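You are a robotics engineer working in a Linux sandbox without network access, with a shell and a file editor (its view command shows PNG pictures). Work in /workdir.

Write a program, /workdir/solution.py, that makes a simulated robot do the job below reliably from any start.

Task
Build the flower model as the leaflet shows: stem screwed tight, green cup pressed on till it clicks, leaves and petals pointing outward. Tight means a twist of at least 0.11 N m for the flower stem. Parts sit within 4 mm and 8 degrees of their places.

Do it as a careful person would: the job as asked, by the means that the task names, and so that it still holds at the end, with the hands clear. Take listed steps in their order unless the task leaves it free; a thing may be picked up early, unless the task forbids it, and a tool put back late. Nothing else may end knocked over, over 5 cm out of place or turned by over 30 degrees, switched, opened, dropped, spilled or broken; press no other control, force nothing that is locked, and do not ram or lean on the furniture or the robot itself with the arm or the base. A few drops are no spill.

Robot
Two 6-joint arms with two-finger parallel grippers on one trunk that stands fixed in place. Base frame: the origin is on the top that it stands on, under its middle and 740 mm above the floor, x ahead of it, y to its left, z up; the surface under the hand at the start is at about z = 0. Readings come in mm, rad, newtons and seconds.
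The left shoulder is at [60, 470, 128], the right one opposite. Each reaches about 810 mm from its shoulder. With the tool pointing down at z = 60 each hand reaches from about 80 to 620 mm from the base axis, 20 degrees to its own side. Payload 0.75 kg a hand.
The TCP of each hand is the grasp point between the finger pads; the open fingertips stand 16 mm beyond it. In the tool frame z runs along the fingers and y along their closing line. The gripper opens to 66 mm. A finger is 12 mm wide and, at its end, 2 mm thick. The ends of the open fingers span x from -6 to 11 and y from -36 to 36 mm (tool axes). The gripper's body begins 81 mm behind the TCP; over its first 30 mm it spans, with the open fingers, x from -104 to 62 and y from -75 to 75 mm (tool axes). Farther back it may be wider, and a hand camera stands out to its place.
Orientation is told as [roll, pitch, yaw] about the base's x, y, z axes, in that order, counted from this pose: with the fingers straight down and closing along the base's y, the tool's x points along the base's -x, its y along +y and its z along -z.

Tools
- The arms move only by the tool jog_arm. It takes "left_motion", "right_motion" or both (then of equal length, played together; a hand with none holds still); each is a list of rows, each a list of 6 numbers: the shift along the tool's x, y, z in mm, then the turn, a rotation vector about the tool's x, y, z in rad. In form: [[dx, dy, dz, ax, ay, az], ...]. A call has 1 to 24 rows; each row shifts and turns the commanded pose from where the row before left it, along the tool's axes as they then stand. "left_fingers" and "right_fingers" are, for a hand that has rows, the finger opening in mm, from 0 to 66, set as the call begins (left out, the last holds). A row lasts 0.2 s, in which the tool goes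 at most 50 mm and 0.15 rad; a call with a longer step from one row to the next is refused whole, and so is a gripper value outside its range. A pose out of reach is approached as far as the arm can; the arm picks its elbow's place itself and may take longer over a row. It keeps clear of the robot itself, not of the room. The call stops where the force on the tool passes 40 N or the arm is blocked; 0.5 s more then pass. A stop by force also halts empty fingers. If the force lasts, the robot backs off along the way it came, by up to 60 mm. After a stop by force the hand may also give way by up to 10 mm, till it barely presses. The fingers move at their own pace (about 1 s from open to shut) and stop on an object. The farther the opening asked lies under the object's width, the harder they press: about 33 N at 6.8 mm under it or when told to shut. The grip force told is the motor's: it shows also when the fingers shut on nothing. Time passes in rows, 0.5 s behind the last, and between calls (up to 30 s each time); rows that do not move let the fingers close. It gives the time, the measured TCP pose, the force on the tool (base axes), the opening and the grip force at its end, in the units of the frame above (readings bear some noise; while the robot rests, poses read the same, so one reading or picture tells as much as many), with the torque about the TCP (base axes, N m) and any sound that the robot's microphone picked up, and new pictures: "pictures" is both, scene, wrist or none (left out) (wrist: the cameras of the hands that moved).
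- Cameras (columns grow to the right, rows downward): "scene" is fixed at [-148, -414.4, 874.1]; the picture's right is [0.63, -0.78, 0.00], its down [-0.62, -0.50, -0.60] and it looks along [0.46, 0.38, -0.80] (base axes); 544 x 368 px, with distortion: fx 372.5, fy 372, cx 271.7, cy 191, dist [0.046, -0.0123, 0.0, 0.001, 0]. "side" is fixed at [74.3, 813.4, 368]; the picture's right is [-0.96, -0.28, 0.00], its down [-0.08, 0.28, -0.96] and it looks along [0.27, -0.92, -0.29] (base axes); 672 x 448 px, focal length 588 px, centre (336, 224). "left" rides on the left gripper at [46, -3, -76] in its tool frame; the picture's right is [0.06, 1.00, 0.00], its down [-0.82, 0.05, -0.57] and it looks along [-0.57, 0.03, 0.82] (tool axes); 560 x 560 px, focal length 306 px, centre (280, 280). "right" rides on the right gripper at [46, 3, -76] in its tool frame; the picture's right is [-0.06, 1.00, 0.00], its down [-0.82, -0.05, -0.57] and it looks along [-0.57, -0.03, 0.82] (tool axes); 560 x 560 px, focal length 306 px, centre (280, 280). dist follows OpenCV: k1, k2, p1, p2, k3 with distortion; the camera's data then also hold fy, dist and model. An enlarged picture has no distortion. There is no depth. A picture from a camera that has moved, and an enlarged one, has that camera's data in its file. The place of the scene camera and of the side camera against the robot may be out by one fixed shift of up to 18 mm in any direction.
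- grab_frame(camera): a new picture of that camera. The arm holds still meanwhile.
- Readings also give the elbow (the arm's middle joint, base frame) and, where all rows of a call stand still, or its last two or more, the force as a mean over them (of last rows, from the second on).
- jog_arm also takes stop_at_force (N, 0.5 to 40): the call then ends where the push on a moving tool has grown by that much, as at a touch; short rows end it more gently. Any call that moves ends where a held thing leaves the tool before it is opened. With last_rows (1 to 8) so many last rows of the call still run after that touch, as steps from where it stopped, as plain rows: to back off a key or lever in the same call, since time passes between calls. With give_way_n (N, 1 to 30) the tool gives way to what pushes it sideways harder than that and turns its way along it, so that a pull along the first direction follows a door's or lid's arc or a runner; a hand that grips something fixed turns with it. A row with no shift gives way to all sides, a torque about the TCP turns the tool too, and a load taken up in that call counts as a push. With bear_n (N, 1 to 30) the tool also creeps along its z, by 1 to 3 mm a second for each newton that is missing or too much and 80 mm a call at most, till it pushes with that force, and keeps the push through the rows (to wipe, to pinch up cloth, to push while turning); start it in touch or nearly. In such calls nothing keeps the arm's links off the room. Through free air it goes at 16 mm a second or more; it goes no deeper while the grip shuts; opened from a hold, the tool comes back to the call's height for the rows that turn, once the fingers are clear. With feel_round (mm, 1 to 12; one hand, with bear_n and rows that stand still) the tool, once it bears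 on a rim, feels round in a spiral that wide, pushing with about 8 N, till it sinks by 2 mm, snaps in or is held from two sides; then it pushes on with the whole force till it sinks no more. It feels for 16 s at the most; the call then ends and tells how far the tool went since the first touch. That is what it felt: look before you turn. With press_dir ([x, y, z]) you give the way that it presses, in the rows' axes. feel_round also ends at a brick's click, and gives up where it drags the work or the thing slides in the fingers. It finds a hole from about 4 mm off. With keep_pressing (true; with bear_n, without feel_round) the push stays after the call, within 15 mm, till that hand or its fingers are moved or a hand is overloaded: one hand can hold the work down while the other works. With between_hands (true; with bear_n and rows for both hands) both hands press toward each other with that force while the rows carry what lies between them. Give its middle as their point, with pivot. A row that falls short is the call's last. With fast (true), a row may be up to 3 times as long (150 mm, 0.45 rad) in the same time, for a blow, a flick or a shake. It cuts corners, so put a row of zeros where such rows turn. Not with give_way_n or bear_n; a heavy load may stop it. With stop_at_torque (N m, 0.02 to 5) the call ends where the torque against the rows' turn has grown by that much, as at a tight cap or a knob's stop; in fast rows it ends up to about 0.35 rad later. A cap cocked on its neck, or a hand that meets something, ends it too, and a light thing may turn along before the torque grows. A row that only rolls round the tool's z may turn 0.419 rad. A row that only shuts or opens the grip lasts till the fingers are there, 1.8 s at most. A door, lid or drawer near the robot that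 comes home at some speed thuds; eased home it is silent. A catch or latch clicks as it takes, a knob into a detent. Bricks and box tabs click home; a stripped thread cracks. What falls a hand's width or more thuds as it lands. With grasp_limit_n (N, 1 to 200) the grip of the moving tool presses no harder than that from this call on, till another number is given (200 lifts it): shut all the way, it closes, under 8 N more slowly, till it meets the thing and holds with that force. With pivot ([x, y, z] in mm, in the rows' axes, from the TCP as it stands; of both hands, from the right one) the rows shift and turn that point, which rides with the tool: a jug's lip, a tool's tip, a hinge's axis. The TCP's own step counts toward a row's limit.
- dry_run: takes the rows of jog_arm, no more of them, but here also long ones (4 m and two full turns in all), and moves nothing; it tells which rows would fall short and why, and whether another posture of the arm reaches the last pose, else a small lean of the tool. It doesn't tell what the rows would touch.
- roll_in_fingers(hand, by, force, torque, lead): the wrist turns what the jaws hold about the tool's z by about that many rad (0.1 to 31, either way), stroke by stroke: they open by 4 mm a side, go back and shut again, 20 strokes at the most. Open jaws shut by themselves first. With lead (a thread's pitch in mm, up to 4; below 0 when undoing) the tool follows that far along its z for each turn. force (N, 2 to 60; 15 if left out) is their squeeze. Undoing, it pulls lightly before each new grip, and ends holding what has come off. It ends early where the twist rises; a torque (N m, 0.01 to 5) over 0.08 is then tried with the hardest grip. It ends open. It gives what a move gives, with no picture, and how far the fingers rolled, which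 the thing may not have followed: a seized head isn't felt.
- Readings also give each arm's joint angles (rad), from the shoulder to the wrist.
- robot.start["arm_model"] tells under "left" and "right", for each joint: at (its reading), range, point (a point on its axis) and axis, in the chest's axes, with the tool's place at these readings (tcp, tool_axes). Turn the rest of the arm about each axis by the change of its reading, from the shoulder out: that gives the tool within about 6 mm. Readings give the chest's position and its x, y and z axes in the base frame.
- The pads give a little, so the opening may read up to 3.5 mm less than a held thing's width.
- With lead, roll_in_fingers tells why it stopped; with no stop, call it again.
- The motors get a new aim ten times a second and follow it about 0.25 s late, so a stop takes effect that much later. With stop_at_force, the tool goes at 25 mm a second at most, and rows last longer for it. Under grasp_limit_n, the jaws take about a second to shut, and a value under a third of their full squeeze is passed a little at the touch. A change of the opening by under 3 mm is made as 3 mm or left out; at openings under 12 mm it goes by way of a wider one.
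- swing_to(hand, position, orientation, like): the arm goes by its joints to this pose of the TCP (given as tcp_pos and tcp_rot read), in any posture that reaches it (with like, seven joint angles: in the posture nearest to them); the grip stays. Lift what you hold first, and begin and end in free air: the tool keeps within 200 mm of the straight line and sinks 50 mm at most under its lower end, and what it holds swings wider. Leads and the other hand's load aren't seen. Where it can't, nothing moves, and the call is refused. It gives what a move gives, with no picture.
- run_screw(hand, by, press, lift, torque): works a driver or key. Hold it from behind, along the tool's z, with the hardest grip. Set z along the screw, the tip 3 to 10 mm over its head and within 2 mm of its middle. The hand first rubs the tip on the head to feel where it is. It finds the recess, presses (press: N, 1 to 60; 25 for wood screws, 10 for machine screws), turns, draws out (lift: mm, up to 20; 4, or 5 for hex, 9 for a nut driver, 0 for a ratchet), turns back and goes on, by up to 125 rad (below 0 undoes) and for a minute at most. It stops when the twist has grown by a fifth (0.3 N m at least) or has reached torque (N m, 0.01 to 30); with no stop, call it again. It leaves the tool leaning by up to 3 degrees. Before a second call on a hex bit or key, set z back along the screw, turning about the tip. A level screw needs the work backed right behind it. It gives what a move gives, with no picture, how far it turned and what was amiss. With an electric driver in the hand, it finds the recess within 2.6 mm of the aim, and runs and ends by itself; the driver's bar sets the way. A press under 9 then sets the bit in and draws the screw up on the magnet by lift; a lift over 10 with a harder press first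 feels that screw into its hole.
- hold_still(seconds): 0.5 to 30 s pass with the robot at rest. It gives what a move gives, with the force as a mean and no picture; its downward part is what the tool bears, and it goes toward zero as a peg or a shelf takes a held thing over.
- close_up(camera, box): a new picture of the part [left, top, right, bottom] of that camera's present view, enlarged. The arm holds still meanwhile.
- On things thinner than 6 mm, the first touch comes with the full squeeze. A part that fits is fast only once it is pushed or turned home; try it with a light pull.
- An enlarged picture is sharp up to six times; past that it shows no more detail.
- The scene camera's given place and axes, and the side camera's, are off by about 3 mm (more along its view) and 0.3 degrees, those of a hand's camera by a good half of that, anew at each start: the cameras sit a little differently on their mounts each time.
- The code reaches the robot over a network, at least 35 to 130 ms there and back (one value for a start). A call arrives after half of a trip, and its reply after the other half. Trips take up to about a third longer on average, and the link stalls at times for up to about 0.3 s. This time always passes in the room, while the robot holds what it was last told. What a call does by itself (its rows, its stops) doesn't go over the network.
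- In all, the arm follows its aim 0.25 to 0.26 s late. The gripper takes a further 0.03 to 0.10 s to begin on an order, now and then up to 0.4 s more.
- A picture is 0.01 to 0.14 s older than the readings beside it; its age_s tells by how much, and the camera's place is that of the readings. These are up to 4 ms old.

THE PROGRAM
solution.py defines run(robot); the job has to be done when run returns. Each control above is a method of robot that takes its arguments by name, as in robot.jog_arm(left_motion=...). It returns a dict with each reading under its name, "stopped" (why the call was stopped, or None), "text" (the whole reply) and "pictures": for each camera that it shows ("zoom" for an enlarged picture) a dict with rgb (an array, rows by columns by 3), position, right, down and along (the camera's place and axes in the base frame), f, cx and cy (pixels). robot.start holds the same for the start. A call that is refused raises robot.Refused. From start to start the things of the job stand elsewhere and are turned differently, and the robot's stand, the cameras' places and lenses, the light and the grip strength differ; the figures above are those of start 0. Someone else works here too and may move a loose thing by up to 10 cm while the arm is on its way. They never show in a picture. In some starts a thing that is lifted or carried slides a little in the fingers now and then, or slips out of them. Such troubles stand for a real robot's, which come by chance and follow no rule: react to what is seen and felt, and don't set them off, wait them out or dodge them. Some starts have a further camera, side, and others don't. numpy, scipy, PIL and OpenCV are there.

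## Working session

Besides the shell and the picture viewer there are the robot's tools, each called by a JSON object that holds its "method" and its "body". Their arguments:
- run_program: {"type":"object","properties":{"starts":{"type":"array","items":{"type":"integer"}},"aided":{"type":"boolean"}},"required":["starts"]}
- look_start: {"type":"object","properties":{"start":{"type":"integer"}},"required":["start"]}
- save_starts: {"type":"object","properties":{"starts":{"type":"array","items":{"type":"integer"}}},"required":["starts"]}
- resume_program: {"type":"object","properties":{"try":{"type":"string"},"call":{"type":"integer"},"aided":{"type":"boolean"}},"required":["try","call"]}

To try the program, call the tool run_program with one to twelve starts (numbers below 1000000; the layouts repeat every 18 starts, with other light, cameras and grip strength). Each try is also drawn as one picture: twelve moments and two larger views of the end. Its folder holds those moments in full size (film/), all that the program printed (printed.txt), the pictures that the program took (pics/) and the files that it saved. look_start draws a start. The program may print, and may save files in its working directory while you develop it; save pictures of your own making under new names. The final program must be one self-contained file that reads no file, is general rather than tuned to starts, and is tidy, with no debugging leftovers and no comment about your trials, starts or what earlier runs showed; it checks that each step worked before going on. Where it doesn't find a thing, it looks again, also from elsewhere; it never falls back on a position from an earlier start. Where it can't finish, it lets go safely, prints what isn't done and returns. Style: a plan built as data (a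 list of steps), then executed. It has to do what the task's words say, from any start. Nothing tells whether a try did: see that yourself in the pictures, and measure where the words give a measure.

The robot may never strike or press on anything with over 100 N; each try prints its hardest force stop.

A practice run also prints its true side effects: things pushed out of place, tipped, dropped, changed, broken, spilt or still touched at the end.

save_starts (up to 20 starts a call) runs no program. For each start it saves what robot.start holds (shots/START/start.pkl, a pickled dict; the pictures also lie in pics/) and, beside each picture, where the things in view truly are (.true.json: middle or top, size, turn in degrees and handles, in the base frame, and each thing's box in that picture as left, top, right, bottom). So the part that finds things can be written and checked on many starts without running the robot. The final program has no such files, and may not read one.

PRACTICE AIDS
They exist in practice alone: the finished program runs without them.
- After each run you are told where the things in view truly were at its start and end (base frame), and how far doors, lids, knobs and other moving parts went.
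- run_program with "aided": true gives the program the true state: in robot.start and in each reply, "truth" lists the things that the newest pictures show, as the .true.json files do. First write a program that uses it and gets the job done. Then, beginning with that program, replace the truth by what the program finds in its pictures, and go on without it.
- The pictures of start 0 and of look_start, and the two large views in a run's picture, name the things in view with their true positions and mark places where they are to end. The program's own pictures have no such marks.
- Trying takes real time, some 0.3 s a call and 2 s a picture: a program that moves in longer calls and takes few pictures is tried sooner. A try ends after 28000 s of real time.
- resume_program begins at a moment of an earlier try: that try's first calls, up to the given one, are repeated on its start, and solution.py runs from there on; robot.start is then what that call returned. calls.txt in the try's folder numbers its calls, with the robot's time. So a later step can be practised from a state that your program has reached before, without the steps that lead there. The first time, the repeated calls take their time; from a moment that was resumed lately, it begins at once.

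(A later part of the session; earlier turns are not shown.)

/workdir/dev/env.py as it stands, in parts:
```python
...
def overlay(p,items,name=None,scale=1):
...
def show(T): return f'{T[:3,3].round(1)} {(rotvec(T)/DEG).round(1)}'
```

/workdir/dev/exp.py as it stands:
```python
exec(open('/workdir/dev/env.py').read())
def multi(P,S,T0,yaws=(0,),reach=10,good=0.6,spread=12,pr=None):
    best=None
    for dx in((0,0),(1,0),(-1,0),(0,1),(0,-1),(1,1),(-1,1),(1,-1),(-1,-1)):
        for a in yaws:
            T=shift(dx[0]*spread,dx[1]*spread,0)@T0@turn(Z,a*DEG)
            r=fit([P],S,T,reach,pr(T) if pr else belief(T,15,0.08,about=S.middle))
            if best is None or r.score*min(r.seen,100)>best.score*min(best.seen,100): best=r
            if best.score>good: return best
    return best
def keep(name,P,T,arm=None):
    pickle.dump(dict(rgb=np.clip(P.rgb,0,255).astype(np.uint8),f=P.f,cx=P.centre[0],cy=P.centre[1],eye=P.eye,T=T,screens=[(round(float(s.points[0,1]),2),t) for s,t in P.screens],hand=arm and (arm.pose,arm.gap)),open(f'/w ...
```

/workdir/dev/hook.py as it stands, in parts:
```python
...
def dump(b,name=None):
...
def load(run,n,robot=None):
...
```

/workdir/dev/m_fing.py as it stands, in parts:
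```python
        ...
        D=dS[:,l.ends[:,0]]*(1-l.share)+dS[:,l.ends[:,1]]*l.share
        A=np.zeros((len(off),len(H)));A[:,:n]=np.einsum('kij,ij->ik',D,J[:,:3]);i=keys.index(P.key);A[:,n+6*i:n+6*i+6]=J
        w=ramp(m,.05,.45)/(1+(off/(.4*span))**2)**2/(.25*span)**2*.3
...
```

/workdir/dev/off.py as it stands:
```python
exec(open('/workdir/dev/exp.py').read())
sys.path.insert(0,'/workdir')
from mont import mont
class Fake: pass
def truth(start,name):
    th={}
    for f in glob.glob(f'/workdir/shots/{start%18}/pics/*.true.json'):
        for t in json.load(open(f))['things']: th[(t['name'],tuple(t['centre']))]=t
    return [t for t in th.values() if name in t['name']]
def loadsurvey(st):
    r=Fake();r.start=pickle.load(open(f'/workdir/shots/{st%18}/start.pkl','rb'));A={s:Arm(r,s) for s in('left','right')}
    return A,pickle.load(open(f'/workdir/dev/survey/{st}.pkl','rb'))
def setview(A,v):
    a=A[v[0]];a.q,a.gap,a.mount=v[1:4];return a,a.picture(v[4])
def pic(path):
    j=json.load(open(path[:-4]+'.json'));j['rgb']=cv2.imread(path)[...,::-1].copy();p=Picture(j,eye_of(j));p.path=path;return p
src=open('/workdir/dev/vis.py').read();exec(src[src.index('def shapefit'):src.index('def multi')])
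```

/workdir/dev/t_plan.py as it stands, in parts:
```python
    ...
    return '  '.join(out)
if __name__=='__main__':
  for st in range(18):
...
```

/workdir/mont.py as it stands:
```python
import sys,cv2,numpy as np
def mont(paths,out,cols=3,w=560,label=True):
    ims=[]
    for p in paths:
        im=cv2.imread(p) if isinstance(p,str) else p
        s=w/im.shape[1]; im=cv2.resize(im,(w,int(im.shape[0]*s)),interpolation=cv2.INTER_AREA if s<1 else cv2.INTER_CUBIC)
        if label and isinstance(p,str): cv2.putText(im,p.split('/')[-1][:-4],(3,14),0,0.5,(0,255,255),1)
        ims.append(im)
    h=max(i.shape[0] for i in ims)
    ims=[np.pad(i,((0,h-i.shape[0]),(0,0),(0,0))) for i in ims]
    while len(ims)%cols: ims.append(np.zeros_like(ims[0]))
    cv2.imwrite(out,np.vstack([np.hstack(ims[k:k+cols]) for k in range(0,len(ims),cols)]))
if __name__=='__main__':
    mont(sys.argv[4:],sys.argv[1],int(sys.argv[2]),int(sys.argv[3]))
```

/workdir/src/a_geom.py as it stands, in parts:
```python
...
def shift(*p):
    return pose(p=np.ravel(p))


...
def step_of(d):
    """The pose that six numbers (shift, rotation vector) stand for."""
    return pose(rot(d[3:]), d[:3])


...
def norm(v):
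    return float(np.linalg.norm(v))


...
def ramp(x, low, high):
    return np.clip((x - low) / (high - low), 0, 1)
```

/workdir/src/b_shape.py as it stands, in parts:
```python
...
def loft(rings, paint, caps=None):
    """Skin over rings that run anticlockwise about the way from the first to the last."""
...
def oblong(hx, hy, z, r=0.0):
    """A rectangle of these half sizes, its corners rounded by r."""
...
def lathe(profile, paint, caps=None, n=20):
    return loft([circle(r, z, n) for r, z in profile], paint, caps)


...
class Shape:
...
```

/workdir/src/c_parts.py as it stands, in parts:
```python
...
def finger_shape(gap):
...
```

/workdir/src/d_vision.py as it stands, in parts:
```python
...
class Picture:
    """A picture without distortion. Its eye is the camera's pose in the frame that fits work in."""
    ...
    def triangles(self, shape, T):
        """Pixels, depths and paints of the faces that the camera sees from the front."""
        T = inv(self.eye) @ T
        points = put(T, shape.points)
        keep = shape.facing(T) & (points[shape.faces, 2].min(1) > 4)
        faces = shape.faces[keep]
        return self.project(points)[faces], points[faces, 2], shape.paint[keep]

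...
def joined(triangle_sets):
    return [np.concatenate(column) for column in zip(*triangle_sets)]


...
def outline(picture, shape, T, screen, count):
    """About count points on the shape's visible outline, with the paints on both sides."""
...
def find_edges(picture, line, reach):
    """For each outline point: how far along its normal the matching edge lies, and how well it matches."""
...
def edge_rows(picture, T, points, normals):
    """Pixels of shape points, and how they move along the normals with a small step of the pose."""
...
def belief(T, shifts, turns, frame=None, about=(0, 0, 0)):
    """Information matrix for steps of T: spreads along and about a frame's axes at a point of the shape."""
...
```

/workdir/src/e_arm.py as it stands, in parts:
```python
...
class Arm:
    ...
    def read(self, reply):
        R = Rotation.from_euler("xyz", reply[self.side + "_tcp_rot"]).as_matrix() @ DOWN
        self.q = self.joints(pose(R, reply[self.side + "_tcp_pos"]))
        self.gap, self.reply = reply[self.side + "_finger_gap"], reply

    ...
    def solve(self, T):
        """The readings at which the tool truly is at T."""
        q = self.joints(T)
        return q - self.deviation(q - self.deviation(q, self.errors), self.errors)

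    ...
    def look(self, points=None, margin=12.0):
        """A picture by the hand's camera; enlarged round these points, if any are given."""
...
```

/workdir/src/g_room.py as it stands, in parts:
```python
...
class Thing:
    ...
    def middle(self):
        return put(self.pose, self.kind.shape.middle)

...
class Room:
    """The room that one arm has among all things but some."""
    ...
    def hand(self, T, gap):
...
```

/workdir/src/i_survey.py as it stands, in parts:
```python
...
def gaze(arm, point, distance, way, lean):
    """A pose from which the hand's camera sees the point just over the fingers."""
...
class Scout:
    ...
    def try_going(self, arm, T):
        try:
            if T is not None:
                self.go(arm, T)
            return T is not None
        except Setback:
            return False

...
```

```bash
cd /workdir; cut -c1-150 runs/021_start3/trace.txt | head -60; rm -f v/*; python3 mont.py v/a.png 5 300 $(ls runs/021_start3/o*{stamen,leaf}.jpg | head -10)
```

```text
4  fit learn_camera fingers 0.88 191 [195.4 169.5 318.8] tilt 169.9 d [-1.3 -0.   2.4] [ 0.1  0.  -0.1]
5  fit spot base 0.79 299 [326.  -57.7  42.5] tilt 2.2 d [-0.9 -1.8  1.8] [-0.2  0.9  0.4]
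8  fit spot base 0.98 165 [315.3 -58.3  35.4] tilt 1.4 d [ 0.5 -0.9  1. ] [-0.2  0.   0. ]
10  fit spot base 0.75 320 [296.4 -50.9  29.7] tilt 0.3 d [ 3.4 -1.1 -2.3] [ 0.2 -0.2 -0.1]
12  fit spot base 0.76 315 [291.8 -50.4  31.6] tilt 0.3 d [-0.1  0.8 -0.4] [ 0.3 -0.2 -0.2]
14  fit spot base 0.77 314 [293.4 -49.4  32.1] tilt 0.4 d [-0.1  0.   0.1] [-0.3  0.2 -0. ]
17  fit spot base 0.75 320 [294.8 -49.7  32. ] tilt 0.5 d [-0.9  0.1 -0. ] [0.2 0.5 0.2]
19  fit spot base 0.80 320 [293.  -49.6  31.8] tilt 0.2 d [ 0.6  0.5 -0.2] [ 0.1 -0.2 -0.1]
22  fit learn_camera fingers 0.90 161 [ 201.7 -172.8  322.2] tilt 169.9 d [ 2.1 -1.1 -1.3] [-0.  -0.  -0.1]
23  fit spot base 0.56 161 [276.1 -36.5  28.6] tilt 3.3 d [ 0.  -0.1 -2.4] [-0.6  0.1 -0.1]
26  fit spot base 0.00 0 [310.5 -41.3  31.1] tilt 1.0 d [-0.  -0.7 -1. ] [ 0.1 -0.  -0.1]
26  fit spot base 0.01 90 [316.7 -31.5  32.1] tilt 1.0 d [-0.2 -0.   0. ] [ 0.  -0.   0.2]
26  fit spot base 0.13 146 [303.9 -39.1  31.5] tilt 1.3 d [-5.5 -2.6 -0.4] [ 0.1 -0.3 -0.7]
27  fit spot cup 0.99 307 [ 413.7 -202.4   41.1] tilt 0.5 d [ 0.   0.2 -0.1] [ 0.1 -0.1  0. ]
29  fit spot base 0.70 320 [317.8 -43.8  30.6] tilt 0.4 d [-5.7  2.8 -1.4] [ 0.5  0.  -0.1]
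31  fit spot base 0.71 320 [309.4 -42.4  31.1] tilt 0.1 d [-1.1 -0.3 -0.9] [0.2 0.1 0.3]
33  fit spot base 0.73 320 [309.4 -42.2  31.6] tilt 0.4 d [-0.9 -0.4 -0.4] [-0.2 -0.2  0.1]
36  fit spot base 0.65 320 [308.6 -42.   32.1] tilt 0.2 d [ 0.1 -0.3  0.1] [ 0.2  0.1 -0. ]
36  fit spot base 0.65 320 [308.6 -42.   32.1] tilt 0.1 d [ 9.4 15.1  0.1] [ 0.2  0.1 -0. ]
36  fit spot base 0.65 320 [308.6 -42.   32.1] tilt 0.2 d [-8.6 15.5  0.1] [ 0.3  0.1 -0. ]
38  fit spot base 0.75 320 [309.2 -42.5  31.7] tilt 0.1 d [-0.7  0.  -0.3] [ 0.  -0.   0.2]
40  fit spot cup 0.99 311 [ 409.6 -206.2   45.7] tilt 0.3 d [ 1.7 -3.1  1.2] [ 0.2 -0.2 -0.2]
42  fit spot cup 1.00 320 [ 407.  -206.8   44.8] tilt 0.4 d [ 0.5 -0.   0.2] [0.4 0.1 0. ]
44  fit spot cup 1.00 318 [ 406.6 -207.3   44.7] tilt 0.1 d [ 0.1 -0.1 -0. ] [ 0.   0.1 -0.1]
44 [array([ 1.2,  0.1,  0. , -0.6,  3. ,  3. , -0.1, -0. , -0.3]), array([ 1.8,  0.3, -0.5, -3.2, -1.5,  5.7, -0.1,  0.2, -0. ])]
48  fit spot petal 0.97 276 [149.1 137.1  13.2] tilt 25.3 d [ 0.5  0.7 -0.8] [ 1.7 -0.7 -0.3]
49  fit spot petal 0.99 123 [151.5 306.1  13.8] tilt 25.9 d [ 2.9 -1.1 -0.3] [ 6.1 -0.3  9.3]
50  fit spot pistil 1.00 115 [ 252.5 -154.8   21. ] tilt 0.1 d [ 0.4 -0.1  2.7] [ 0.2 -0.1 -0.3]
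53  fit spot leaf 0.71 229 [ 408.3 -311.7    4.3] tilt 9.6 d [ 1.7  0.4 -0.9] [  0.6 -12.1  -4.3]
54  fit spot leaf 0.93 249 [ 465.1 -305.8   19.1] tilt 3.9 d [-0.3  0.8 -2.6] [1.7 0.1 1.5]
55  fit spot stem 0.84 196 [ 305.3 -243.1    8.5] tilt 0.2 d [-2.2 -0.4  4.4] [-0.3  0.6  1.3]
56  fit spot petal 0.98 281 [380.5 193.2  24.4] tilt 3.0 d [ 3.6 -1.8  4.1] [1.  0.9 0.2]
57  fit spot stamen 0.85 175 [ 256.4 -253.1    8.1] tilt 2.6 d [-1.  -0.6 -4.3] [-0.5  1.1  5.1]
58  fit spot stamen 0.84 188 [ 254.3 -208.     2.5] tilt 0.4 d [ -1.2  -1.  -10.3] [-1.7  1.7  0.2]
61  fit spot stamen 0.88 205 [ 251.2 -337.4    0.5] tilt 0.3 d [-0.9 -0.8 -9. ] [ 0.5 -1.  -1.3]
62  fit spot stamen 0.92 214 [ 252.4 -381.7    1.2] tilt 0.1 d [-1.1 -1.  -7.9] [ 0.6 -1.2  3.2]
65  fit spot stamen 0.13 229 [ 251.5 -333.8    0.5] tilt 1.1 d [ 0.   3.6 -0. ] [ 0.1  1.  -1. ]
65  fit spot stamen 0.91 226 [ 266.4 -342.7    0.8] tilt 0.9 d [ 3.6 -5.   0.3] [-0.7 -0.8  3.4]
66  fit spot stamen 0.89 221 [ 264.2 -297.5    3.2] tilt 1.1 d [  5.9  -1.8 -11.6] [1.3 0.5 0.8]
69  fit spot stamen 0.15 203 [ 261.4 -384.7    0.8] tilt 1.5 d [ 7.9 -5.3 -0.3] [-1.3 -0.9 -0.4]
69  fit spot stamen 0.20 188 [ 258.1 -372.6    2. ] tilt 4.2 d [-0.6 -1.1  0.8] [ 0.8 -4.1 -2.2]
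69  fit spot stamen 0.88 165 [ 250.2 -366.3    0.6] tilt 1.1 d [ 5.   3.8 -0.6] [ 0.9 -0.4  0.8]
74  fit spot petal 0.98 289 [475.4 407.1  12.9] tilt 25.5 d [ 0.6  0.8 -2.2] [ 1.8 -0.1  1.4]
75  fit spot petal 1.00 281 [290.9 363.9  16.8] tilt 46.1 d [-0.1 -0.6  0.6] [-0.   0.4  0.7]
81  fit find_furniture tray 0.55 967 [341.2 -14.3   7.4] tilt 0.1 d [  4.5 -29.9  -0.6] [-0.  -0.   1.2]
81  fit find_furniture tray 0.77 1007 [341.9 -45.3   7.5] tilt 0.0 d [  5.2 -20.9  -0.5] [-0.  -0.   1.2]
81  fit find_furniture leaflet 0.42 851 [562.7 -41.1   1. ] tilt 0.0 d [ 20.8 -41.1   1. ] [-0.  -0.  -2.3]
81  fit find_furniture leaflet 0.56 782 [561.4 -62.8   1.6] tilt 0.0 d [ 19.5 -12.8   1.6] [ 0.  -0.  -2.3]
81  fit find_furniture leaflet 0.56 782 [561.4 -62.8   1.6] tilt 0.0 d [19.5 37.2  1.6] [ 0.  -0.  -2.3]
81  fit find_furniture leaflet 0.56 782 [561.4 -62.8   1.6] tilt 0.0 d [-25.4 -12.8   1.6] [ 0.  -0.  -2.3]
81  fit find_furniture leaflet 0.56 776 [561.4 -66.4   1.5] tilt 0.0 d [-25.5  33.6   1.5] [-0.  -0.  -2.3]
81 STATE survey
```

View /workdir/v/a.png

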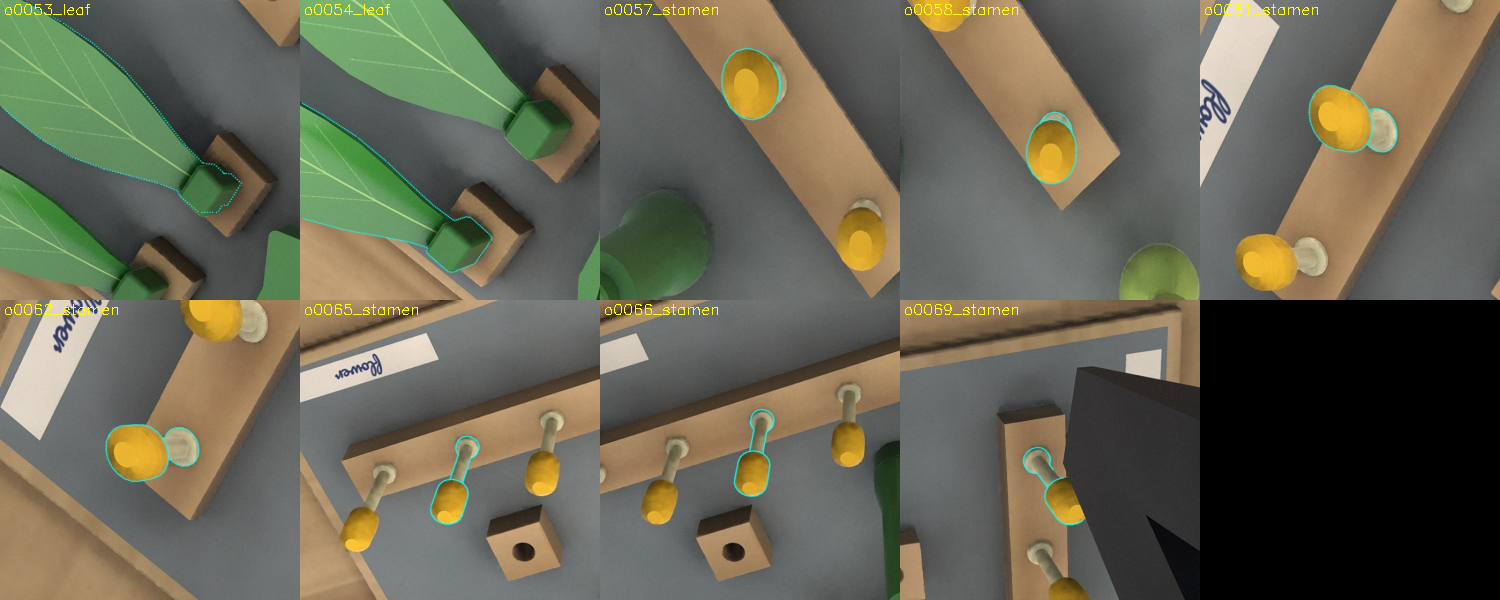

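```bash
cd /workdir; python3 - <<'E'
exec(open('/workdir/dev/off.py').read())
for n in('stamen','pistil','leaf','petal','cup','stem'): print([ (t['size'],t['centre'],t['foot_top_z']) for t in truth(0,n)[:2]])
E
cat > solution.py <<'E'
exec(open('/workdir/dev/hook.py').read())
def run(robot):
    b=load('021_start0',80,robot);tb=b.table;out=[]
    L,Rr=b.arms
    lv=sorted(tb.all(LEAF),key=lambda t:t.upright);pe=sorted(tb.all(PETAL),key=lambda t:(t.upright,t.middle[0]-t.middle[1]))
    sm=min(tb.all(STAMEN),key=lambda t:t.middle[1]);sm.pose=shift(253,-363,20)
    for a,th in((Rr,lv[0]),(Rr,lv[1]),(Rr,sm),(Rr,tb.one(PISTIL)),(Rr,tb.one(STEM)),(L,pe[0]),(L,pe[1])):
        n=0
        for way,lean in((0,25),(0,55),(70,45),(-70,45),(110,30),(-110,30),(180,-15),(90,0),(40,60),(-40,60),(150,25),(-150,25)):
            for dist in(150,190):
                T=gaze(a,th.middle,dist,way,lean)
                if T is None or Room(tb,a).hand(T,66)<15: continue
                if b.try_going(a,T):
                    P=a.look(put(th.pose,th.kind.shape.points),16);n+=1
                    out.append(dict(kind=th.kind.name,id=tb.things.index(th),T=th.pose,rgb=np.clip(P.rgb,0,255).astype(np.uint8),f=P.f,cx=P.centre[0],cy=P.centre[1],eye=P.eye,hand=(a.pose,a.gap),others=[(t.kind.name,t.pose) for t in tb.things if t is not th and t.kind not in(TRAY,BOARD)]));break
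        print(th.kind.name,n)
    pickle.dump(out,open('/workdir/dev/views/multi.pkl','wb'))
E
```

```text
[([14.0, 14.0, 70.0], [253.0, -195.0, 44.0], [9.0, 79.0]), ([14.0, 14.0, 70.0], [253.0, -237.0, 44.0], [9.0, 79.0])]
[([26.0, 26.0, 78.0], [278.0, -137.0, 47.0], [8.0, 86.0])]
[([100.0, 44.0, 68.0], [460.0, -340.0, 41.0], [5.0, 78.0]), ([100.0, 44.0, 68.0], [341.0, -431.0, 3.0], [-53.0, 60.0])]
[([92.0, 62.0, 55.0], [213.0, 347.0, 5.0], [-48.0, 58.0]), ([92.0, 62.0, 55.0], [345.0, 284.0, 35.0], [5.0, 64.0])]
[([148.0, 141.0, 51.0], [400.0, -195.0, 34.0], [8.0, 59.0])]
[([26.0, 26.0, 117.0], [305.0, -230.0, 67.0], [8.0, 125.0])]
```

{"method": "resume_program", "body": {"try": "021_start0", "call": 80}}

```text
start 0: the program ran to its end; ended at 477 s after 153 calls; force stops 0; side effects: none; picture: runs/022_start0/film.png
truly, at the start (base frame, mm): flower model base middle [338.0, -11.0, 26.0], turned 87.0 degrees; model petal middle [213.0, 347.0, 5.0], turned 25.0 degrees; model petal middle [345.0, 284.0, 35.0], turned -90.0 degrees; model petal middle [430.0, 284.0, 35.0], turned -90.0 degrees; model petal middle [300.0, 164.0, 35.0], turned -90.0 degrees; model petal middle [390.0, 164.0, 35.0], turned -90.0 degrees; model leaf middle [460.0, -340.0, 41.0], turned -90.0 degrees; model leaf middle [341.0, -431.0, 3.0], turned -166.0 degrees; model stamen middle [253.0, -195.0, 44.0], turned -90.0 degrees; model stamen middle [253.0, -237.0, 44.0], turned -90.0 degrees; model stamen middle [253.0, -279.0, 44.0], turned -90.0 degrees; model stamen middle [253.0, -321.0, 44.0], turned -90.0 degrees; model stamen middle [253.0, -363.0, 44.0], turned -90.0 degrees; model pistil middle [278.0, -137.0, 47.0], turned 37.0 degrees; flower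 stem middle [305.0, -230.0, 67.0], turned -90.0 degrees; sepal cup middle [400.0, -195.0, 34.0], turned -90.0 degrees
truly, at the end (base frame, mm): flower model base middle [338.0, -11.0, 26.0], turned 87.0 degrees; model petal middle [213.0, 347.0, 5.0], turned 25.0 degrees; model petal middle [345.0, 284.0, 35.0], turned -90.0 degrees; model petal middle [430.0, 284.0, 35.0], turned -90.0 degrees; model petal middle [300.0, 164.0, 35.0], turned -90.0 degrees; model petal middle [390.0, 164.0, 35.0], turned -90.0 degrees; model leaf middle [460.0, -340.0, 41.0], turned -90.0 degrees; model leaf middle [341.0, -431.0, 3.0], turned -166.0 degrees; model stamen middle [253.0, -195.0, 44.0], turned -90.0 degrees; model stamen middle [253.0, -237.0, 44.0], turned -90.0 degrees; model stamen middle [253.0, -279.0, 44.0], turned -90.0 degrees; model stamen middle [253.0, -321.0, 44.0], turned -90.0 degrees; model stamen middle [253.0, -363.0, 44.0], turned -90.0 degrees; model pistil middle [278.0, -137.0, 47.0], turned 37.0 degrees; flower stem middle [305.0, -230.0, 67.0], turned -90.0 degrees; sepal cup middle [400.0, -195.0, 34.0], turned -90.0 degrees
leaf 7
leaf 9
stamen 7
pistil 8
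stem 11
petal 6
petal 10
```

```bash
cd /workdir; cat > dev/m_multi.py <<'E'
exec(open('/workdir/dev/off.py').read())
KK={k.name:k for k in(BASE,*PARTS)}
def views(name):
    out=[]
    for d in pickle.load(open('/workdir/dev/views/multi.pkl','rb')):
        if d['kind']!=name: continue
        P=Picture(d,d['eye'],screens=[(finger_shape(d['hand'][1]),d['hand'][0])]+[(KK[k].shape,T) for k,T in d['others']]);P.id=d['id'];P.T=d['T'];out.append(P)
    return out
def bundle(make,p,free,V,rounds=8,reach=3,sig={},pv=(0.5,0.15)):
    "shared pose per id + per-view camera corrections + shape parameters"
    p=dict(p);p0=dict(p);ids=sorted({P.id for P in V});n=len(free);N=n+6*len(ids)+6*len(V)
    T={P.id:P.T for P in V};D=np.zeros((len(V),6))
    for it in range(rounds):
        SS=make(p);dS=[[(b.points-a.points)/0.01 for a,b in zip(SS,make({**p,k:p[k]+0.01}))] for k in free]
        H=np.zeros((N,N));g=np.zeros(N);res=[]
        for i,k in enumerate(free): w=1/sig.get(k,3.)**2;H[i,i]=w;g[i]=w*(p0[k]-p[k])
        for i in range(len(ids)): s=slice(n+6*i,n+6*i+6);H[s,s]+=belief(np.eye(4),10,0.05)
        for j,P in enumerate(V):
            U=T[P.id]@step_of(D[j]);w_=int(U[2,2]>0.98 and len(SS)>1);S=SS[w_];P.S,P.U=S,U
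            sv=slice(n+6*len(ids)+6*j,n+6*len(ids)+6*j+6);i=ids.index(P.id);so=slice(n+6*i,n+6*i+6)
            W=belief(U,pv[0],pv[1]*DEG,about=(inv(U)@P.eye)[:3,3]);H[sv,sv]+=W;g[sv]-=W@D[j]
            l=outline(P,S,U,joined([P.triangles(*o) for o in P.screens]),300)
            if l is None: continue
            sc=P.f/np.median(put(inv(P.eye)@U,l.points)[:,2]);span=min(60,max(3,reach*sc))
            off,m=find_edges(P,l,span);uv,J=edge_rows(P,U,l.points,l.normals)
            A=np.zeros((len(off),N));A[:,sv]=J;A[:,so]=J
            if n: d=np.array([x[w_] for x in dS]);d=d[:,l.ends[:,0]]*(1-l.share)+d[:,l.ends[:,1]]*l.share;A[:,:n]=np.einsum('kij,ij->ik',d,J[:,:3])
            w=ramp(m,0.05,0.45)/(1+(off/(0.4*span))**2)**2/(0.25*span)**2*0.3
            H+=A.T@(A*w[:,None]);g+=A.T@(w*off);res.append(np.median(np.abs(off[m>0.1]))/sc if (m>0.1).any() else 9)
        x=np.linalg.solve(H,g)
        for k,v in zip(free,x): p[k]+=v
        for i,k in enumerate(ids): T[k]=T[k]@step_of(x[n+6*i:n+6*i+6])
        D+=x[n+6*len(ids):].reshape(-1,6);reach=max(0.7,reach*0.8)
    for P in V: P.T=T[P.id]
    sd=np.sqrt(np.diag(np.linalg.inv(H)))
    print('res',np.round(res,2),'view shifts',np.linalg.norm(D[:,:3],axis=1).round(1));print(', '.join(f'{k}={p[k]:.2f}({s:.1f})' for k,s in zip(free,sd)));print([show(t) for t in T.values()])
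    return p
def rp(L): return {**{f'r{k}':a[0] for k,a in enumerate(L)},**{f'z{k}':a[1] for k,a in enumerate(L)}}
if __name__=='__main__':
    ims=[]
    for name,prof,paints,fixed in(('stamen',[(5.5, 0.01), (5.5, 2.5), (3, 2.51), (3, 36.3), (5.5,38.5),(7, 42.9),(7,48), (7, 53.3),(5.5,57), (3.3, 59.7)],["cream"]*3+["yellow"]*6,['z0','z2']),
        ('pistil',[(9, 0.01), (12.5, 5),(13,9), (13, 14),(11.5,19), (9, 23), (4, 29), (4, 48), (8, 52), (8, 61),(4, 64)],['lime']*10,['z0','z2','z4']),
        ('stem',[(13, 0), (13, 21), (9.5, 41.5), (9, 105), (5, 105.01),(5, 116), (4, 117)],['green']*6,['z4'])):
        V=views(name);p=rp(prof);n=len(prof)
        def make(p):
            q=dict(p)
            if name=='stamen': q['z2']=q['z1']+.01
            if name=='stem': q['z4']=q['z3']+.01
            return [Shape(lathe([(q[f'r{k}'],q[f'z{k}']) for k in range(n)],paints))]
        bundle(make,p,[],V,6,6);p=bundle(make,p,[k for k in p if k not in fixed and k!='z0'],V,10,2)
        ims+=[overlay(P,[(P.S,P.U)]) for P in V[1:5]]
    mont(ims,'v/a.png',6,300)
E
rm -f v/*; python3 dev/m_multi.py
```

```text
res [0.36 0.36 0.34 0.25 0.34 0.17 0.25] view shifts [1.6 2.8 2.4 2.2 1.4 0.8 1.3]

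['[ 252.1 -362.6   18.9] [0.9 0.8 2.5]']
res [0.05 0.22 0.22 0.03 0.02 0.01 0.03] view shifts [0.5 0.4 1.3 1.5 0.9 0.5 0.5]
r0=4.85(0.1), r1=5.26(0.0), r2=2.79(0.1), r3=2.81(0.0), r4=5.88(2.3), r5=6.44(0.0), r6=6.75(0.0), r7=6.47(0.0), r8=3.72(1.7), r9=2.94(0.3), z1=2.91(0.3), z3=35.97(0.6), z4=37.86(1.7), z5=38.36(0.3), z6=44.60(0.7), z7=52.20(0.3), z8=55.29(1.9), z9=56.21(0.4)
['[ 253.  -363.5   22.8] [ 0.2  0.2 -0.7]']
res [0.09 0.1  0.1  0.08 0.04 0.12 0.07 0.08] view shifts [1.  1.6 2.  0.3 0.9 3.3 1.5 0.8]

['[ 278.7 -139.3   22.1] [ 0.  -0.1  1.3]']
res [0.06 0.04 0.03 0.04 0.02 0.21 0.03 0.03] view shifts [0.8 2.  1.1 0.4 0.1 1.2 1.1 0.9]
r0=8.00(0.4), r1=12.15(0.1), r2=12.67(0.1), r3=12.98(0.0), r4=11.18(0.2), r5=9.02(0.1), r6=3.92(0.0), r7=4.02(0.0), r8=8.00(0.0), r9=7.98(0.0), r10=5.40(0.3), z1=5.43(0.4), z3=15.07(0.4), z5=23.90(0.4), z6=30.01(0.4), z7=48.56(0.4), z8=52.53(0.4), z9=61.55(0.4), z10=63.54(0.4)
['[ 278.5 -138.8   22.2] [ 0.1 -0.   0.3]']
res [0.11 0.18 0.14 0.12 0.11 0.06 0.06 0.16 0.21 0.09 0.13] view shifts [0.7 1.1 2.1 2.1 2.2 1.7 0.4 1.8 4.1 1.7 1.1]

['[ 305.3 -231.2    7.9] [0.1 0.2 0.8]']
res [0.07 0.1  0.06 0.08 0.06 0.05 0.05 0.07 0.34 0.09 0.1 ] view shifts [0.8 1.7 0.4 2.  1.4 0.8 0.8 0.7 1.3 1.3 0.3]
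r0=12.74(0.0), r1=12.51(0.0), r2=9.36(0.0), r3=8.87(0.0), r4=4.85(0.1), r5=4.90(0.0), r6=3.88(0.1), z1=22.25(0.3), z2=39.71(0.3), z3=103.81(0.2), z5=114.52(0.2), z6=115.64(0.2)
['[ 305.2 -231.1    9.9] [0.1 0.1 0.9]']
```

View /workdir/v/a.png

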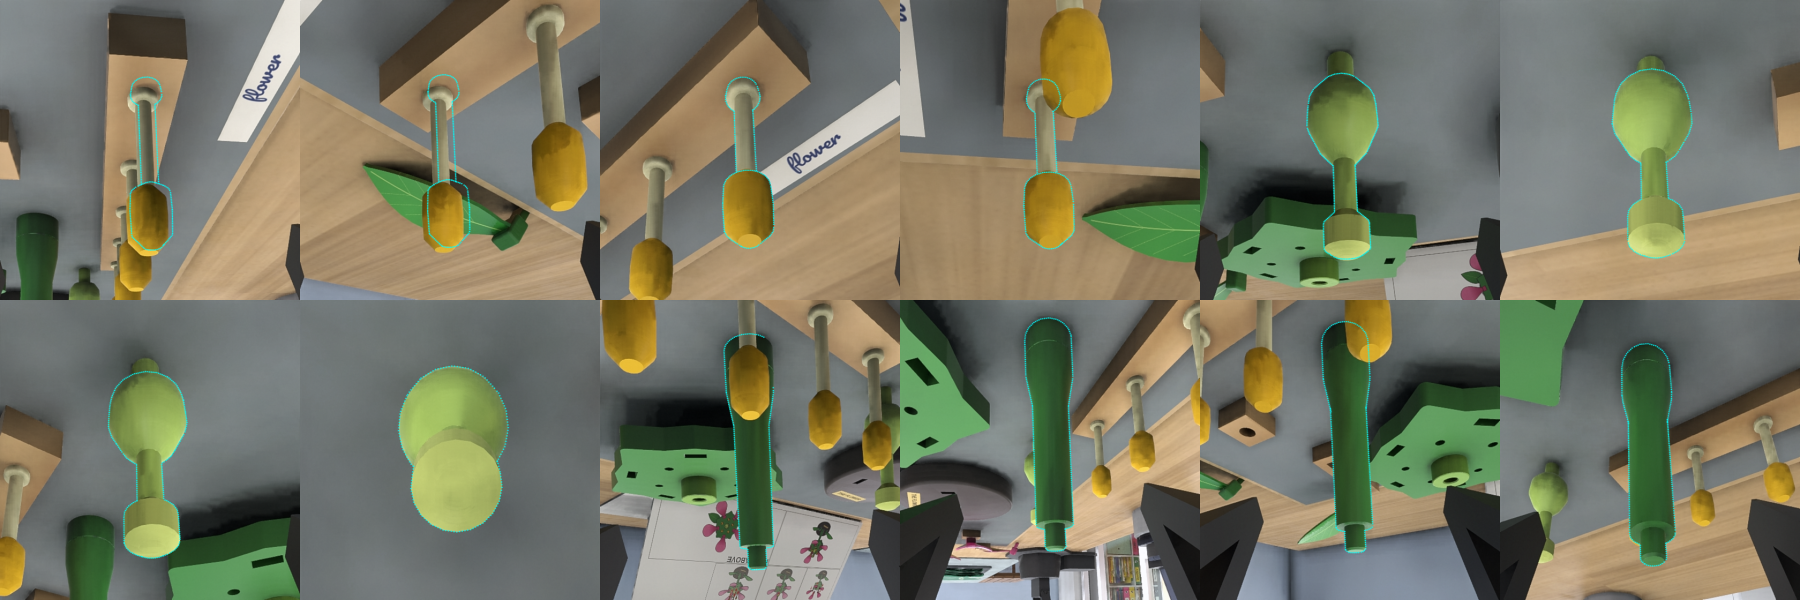

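```bash
cd /workdir; cat > dev/m_multi2.py <<'E'
__name__='x';exec(open('/workdir/dev/m_multi.py').read())
from scipy.interpolate import CubicSpline
def mk(xs,paints):
    def make(p):
        hx,hy,h,r=p['hx'],p['hy'],p['h'],2
        block=loft([oblong(hx-2+r,hy-2+r,z,r) for r,z in((0.5,0.1),(1.5,0.7),(2,2),(2,h-2),(1.5,h-.7),(.5,h-.1))],paints[0])
        st=stations(p,xs);across=np.linspace(-1,1,7)
        tops=[np.c_[np.full(7,x),w*across,z+p['k']/1000*(w*across)**2+p['v']/100*np.abs(w*across)] for x,z,w in st]
        blade=loft([np.vstack([top-p['th']*Z,top[::-1]]) for top in tops],paints[1])
        tab=loft([oblong(p['tx'],p['ty'],z) for z in(-p['tl'],0.5)],paints[0])
        return [Shape(block,blade,tab),Shape(block,blade)]
    return make
def stations(p,xs):
    t=(xs-xs[0])/(xs[-1]-xs[0]);z=CubicSpline(np.linspace(0,1,4),[p[f'z{k}'] for k in range(4)])(t)
    return [(xs[0]+(p['L']-xs[0])*t[k],z[k],p[f'w{k}']) for k in range(len(xs))]
ims=[]
for name,st,k,paints in(('leaf',[(5.4, 13.2, 8.2), (12.5, 18.2, 10.4), (19.6, 23.0, 14.1), (27.6, 28.0, 18.4), (36.4, 33.2, 21.7),(45.3, 38.0, 22.3), (54.2, 42.2, 21.2), (63.1, 45.8, 18.8), (71.9, 49.0, 15.2), (80.8, 51.8, 10.3),(87.9, 53.8, 5.5), (94.1, 55.3, 0.8)],5.5,('green','green')),
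  ('petal',[(5.5, 13.0, 7.8), (13.5, 16.7, 10.5), (21.6, 20.0, 15.0), (29.6, 23.1, 20.1), (37.6, 25.9, 24.9),(45.7, 28.4, 28.7), (53.7, 30.7, 30.8), (61.8, 32.9, 30.8), (68.2, 34.5, 28.9), (73.8, 35.8, 25.6),(78.7, 36.8, 21.0), (82.7, 37.6, 14.7), (85.1, 38.1, 7.8), (85.9, 38.3, 2.3)],7.5,('magenta','pink'))):
    st=np.array(st);xs=st[:,0];V=views(name)
    p=dict(hx=6,hy=9,h=19,k=k,v=0,th=2.65,tx=2.7,ty=6.65,tl=14,L=xs[-1],**{f'w{i}':w for i,w in enumerate(st[:,2])},**{f'z{i}':np.interp(x,xs,st[:,1]) for i,x in enumerate(np.linspace(xs[0],xs[-1],4))})
    make=mk(xs,paints);bundle(make,p,[],V,8,6,pv=(0.8,0.2))
    for rep in range(2): p=bundle(make,p,[k for k in p if k!='tl'],V,8,2,pv=(0.8,0.2))
    print(np.round(stations(p,xs),1).tolist());ims+=[overlay(P,[(P.S,P.U)]) for P in V[1:5]+V[-8:-3]+V[-1:]]
mont(ims,'v/a.png',5,380)
E
rm -f v/*; python3 dev/m_multi2.py
```

```text
res [0.05 0.1  0.05 0.06 0.18 0.12 0.05 0.06 0.4  0.06 0.36 0.11 0.06 0.12 0.08 0.07] view shifts [2.7 2.4 1.6 4.  1.1 3.7 1.8 1.9 1.9 3.  3.1 1.8 1.3 2.4 2.1 1.3]

['[ 388.4 -418.7   11.5] [  51.4    6.8 -159.3]', '[ 460.7 -294.5   22.6] [  2.9   3.1 -90.4]']
res [0.05 0.06 0.05 0.04 0.1  0.04 0.05 0.04 0.05 0.05 0.03 0.08 0.06 0.05 0.06 0.06] view shifts [1.4 1.1 0.9 1.8 0.6 1.9 0.5 0.8 0.9 1.9 1.6 0.8 0.2 0.3 1.3 0.6]
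hx=5.93(0.0), hy=8.78(0.0), h=18.78(0.1), k=7.31(0.4), v=-0.67(1.2), th=2.68(0.0), tx=2.51(0.1), ty=6.68(0.1), L=93.15(0.3), w0=8.04(0.1), w1=10.16(0.0), w2=13.85(0.0), w3=18.09(0.1), w4=21.17(0.1), w5=21.80(0.1), w6=20.66(0.1), w7=18.27(0.1), w8=14.67(0.1), w9=9.80(0.1), w10=4.88(0.1), w11=0.41(0.1), z0=13.21(0.1), z1=31.38(0.2), z2=45.14(0.3), z3=54.33(0.3)
['[ 387.5 -419.6   13.1] [  51.     6.8 -159.5]', '[ 460.8 -295.    25. ] [  2.7   2.9 -90.4]']
res [0.04 0.06 0.05 0.04 0.11 0.04 0.04 0.05 0.05 0.05 0.03 0.08 0.06 0.05 0.06 0.06] view shifts [1.4 1.1 1.  1.6 0.7 1.7 0.4 0.9 0.8 2.  1.6 0.8 0.1 0.3 1.3 0.6]
hx=5.92(0.0), hy=8.77(0.0), h=18.74(0.1), k=7.33(0.4), v=-0.52(1.2), th=2.70(0.0), tx=2.38(0.1), ty=6.85(0.1), L=92.82(0.3), w0=8.02(0.1), w1=10.14(0.0), w2=13.81(0.0), w3=18.04(0.1), w4=21.13(0.1), w5=21.79(0.1), w6=20.67(0.1), w7=18.32(0.1), w8=14.75(0.1), w9=9.91(0.1), w10=5.05(0.1), w11=0.52(0.1), z0=13.19(0.1), z1=31.24(0.2), z2=44.94(0.3), z3=54.16(0.3)
['[ 387.4 -419.6   13.2] [  51.     6.8 -159.5]', '[ 460.9 -295.    25.1] [  2.7   2.9 -90.4]']
[[5.4, 13.2, 8.0], [12.4, 17.9, 10.1], [19.4, 22.4, 13.8], [27.3, 27.1, 18.0], [36.0, 32.0, 21.1], [44.7, 36.5, 21.8], [53.5, 40.7, 20.7], [62.3, 44.4, 18.3], [70.9, 47.7, 14.8], [79.7, 50.6, 9.9], [86.7, 52.6, 5.0], [92.8, 54.2, 0.5]]
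res [0.08 0.12 0.05 0.05 0.06 0.05 0.05 0.06 0.04 0.05 0.04 0.05 0.09 0.06 0.05 0.05] view shifts [2.3 2.9 1.6 1.8 0.8 0.9 1.1 1.2 1.4 1.  0.9 0.2 2.3 1.7 0.7 0.8]

['[176.5 327.6  13.8] [-21.2  25.5  27.7]', '[344.1 324.8  24.1] [  2.4   2.3 -90.1]']
res [0.04 0.06 0.02 0.04 0.04 0.03 0.03 0.04 0.04 0.04 0.02 0.04 0.04 0.06 0.04 0.04] view shifts [1.5 1.7 0.7 0.8 0.7 0.3 0.6 0.5 0.4 0.5 0.6 0.5 1.5 1.2 0.7 0.7]
hx=5.93(0.0), hy=8.91(0.0), h=18.78(0.1), k=7.00(0.2), v=-0.02(0.5), th=2.68(0.1), tx=2.60(0.0), ty=6.81(0.0), L=85.31(0.2), w0=7.84(0.1), w1=10.42(0.0), w2=14.95(0.0), w3=19.98(0.1), w4=24.72(0.1), w5=28.43(0.1), w6=30.47(0.1), w7=30.47(0.1), w8=28.61(0.1), w9=25.37(0.1), w10=20.68(0.1), w11=14.52(0.1), w12=7.61(0.1), w13=2.10(0.3), z0=12.86(0.1), z1=23.89(0.1), z2=32.10(0.2), z3=37.45(0.2)
['[177.  327.6  15. ] [-21.2  25.2  27.7]', '[343.9 324.4  25.1] [  2.2   2.  -90.1]']
res [0.04 0.06 0.02 0.04 0.04 0.03 0.03 0.04 0.04 0.04 0.02 0.04 0.04 0.05 0.04 0.03] view shifts [1.4 1.7 0.7 0.8 0.7 0.3 0.6 0.5 0.3 0.5 0.6 0.5 1.5 1.2 0.7 0.7]
hx=5.94(0.0), hy=8.91(0.0), h=18.74(0.1), k=6.99(0.2), v=-0.00(0.5), th=2.68(0.1), tx=2.61(0.0), ty=6.79(0.0), L=85.29(0.2), w0=7.83(0.1), w1=10.42(0.0), w2=14.95(0.0), w3=19.98(0.1), w4=24.72(0.1), w5=28.43(0.1), w6=30.46(0.1), w7=30.46(0.1), w8=28.61(0.1), w9=25.36(0.1), w10=20.68(0.1), w11=14.51(0.1), w12=7.60(0.1), w13=2.09(0.3), z0=12.83(0.1), z1=23.86(0.1), z2=32.09(0.2), z3=37.44(0.2)
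['[177.  327.6  15. ] [-21.2  25.2  27.7]', '[343.9 324.4  25.2] [  2.2   2.  -90.1]']
[[5.5, 12.8, 7.8], [13.4, 16.4, 10.4], [21.5, 19.8, 14.9], [29.4, 22.9, 20.0], [37.4, 25.7, 24.7], [45.4, 28.3, 28.4], [53.3, 30.7, 30.5], [61.4, 32.8, 30.5], [67.7, 34.2, 28.6], [73.3, 35.4, 25.4], [78.1, 36.3, 20.7], [82.1, 37.0, 14.5], [84.5, 37.3, 7.6], [85.3, 37.4, 2.1]]
```

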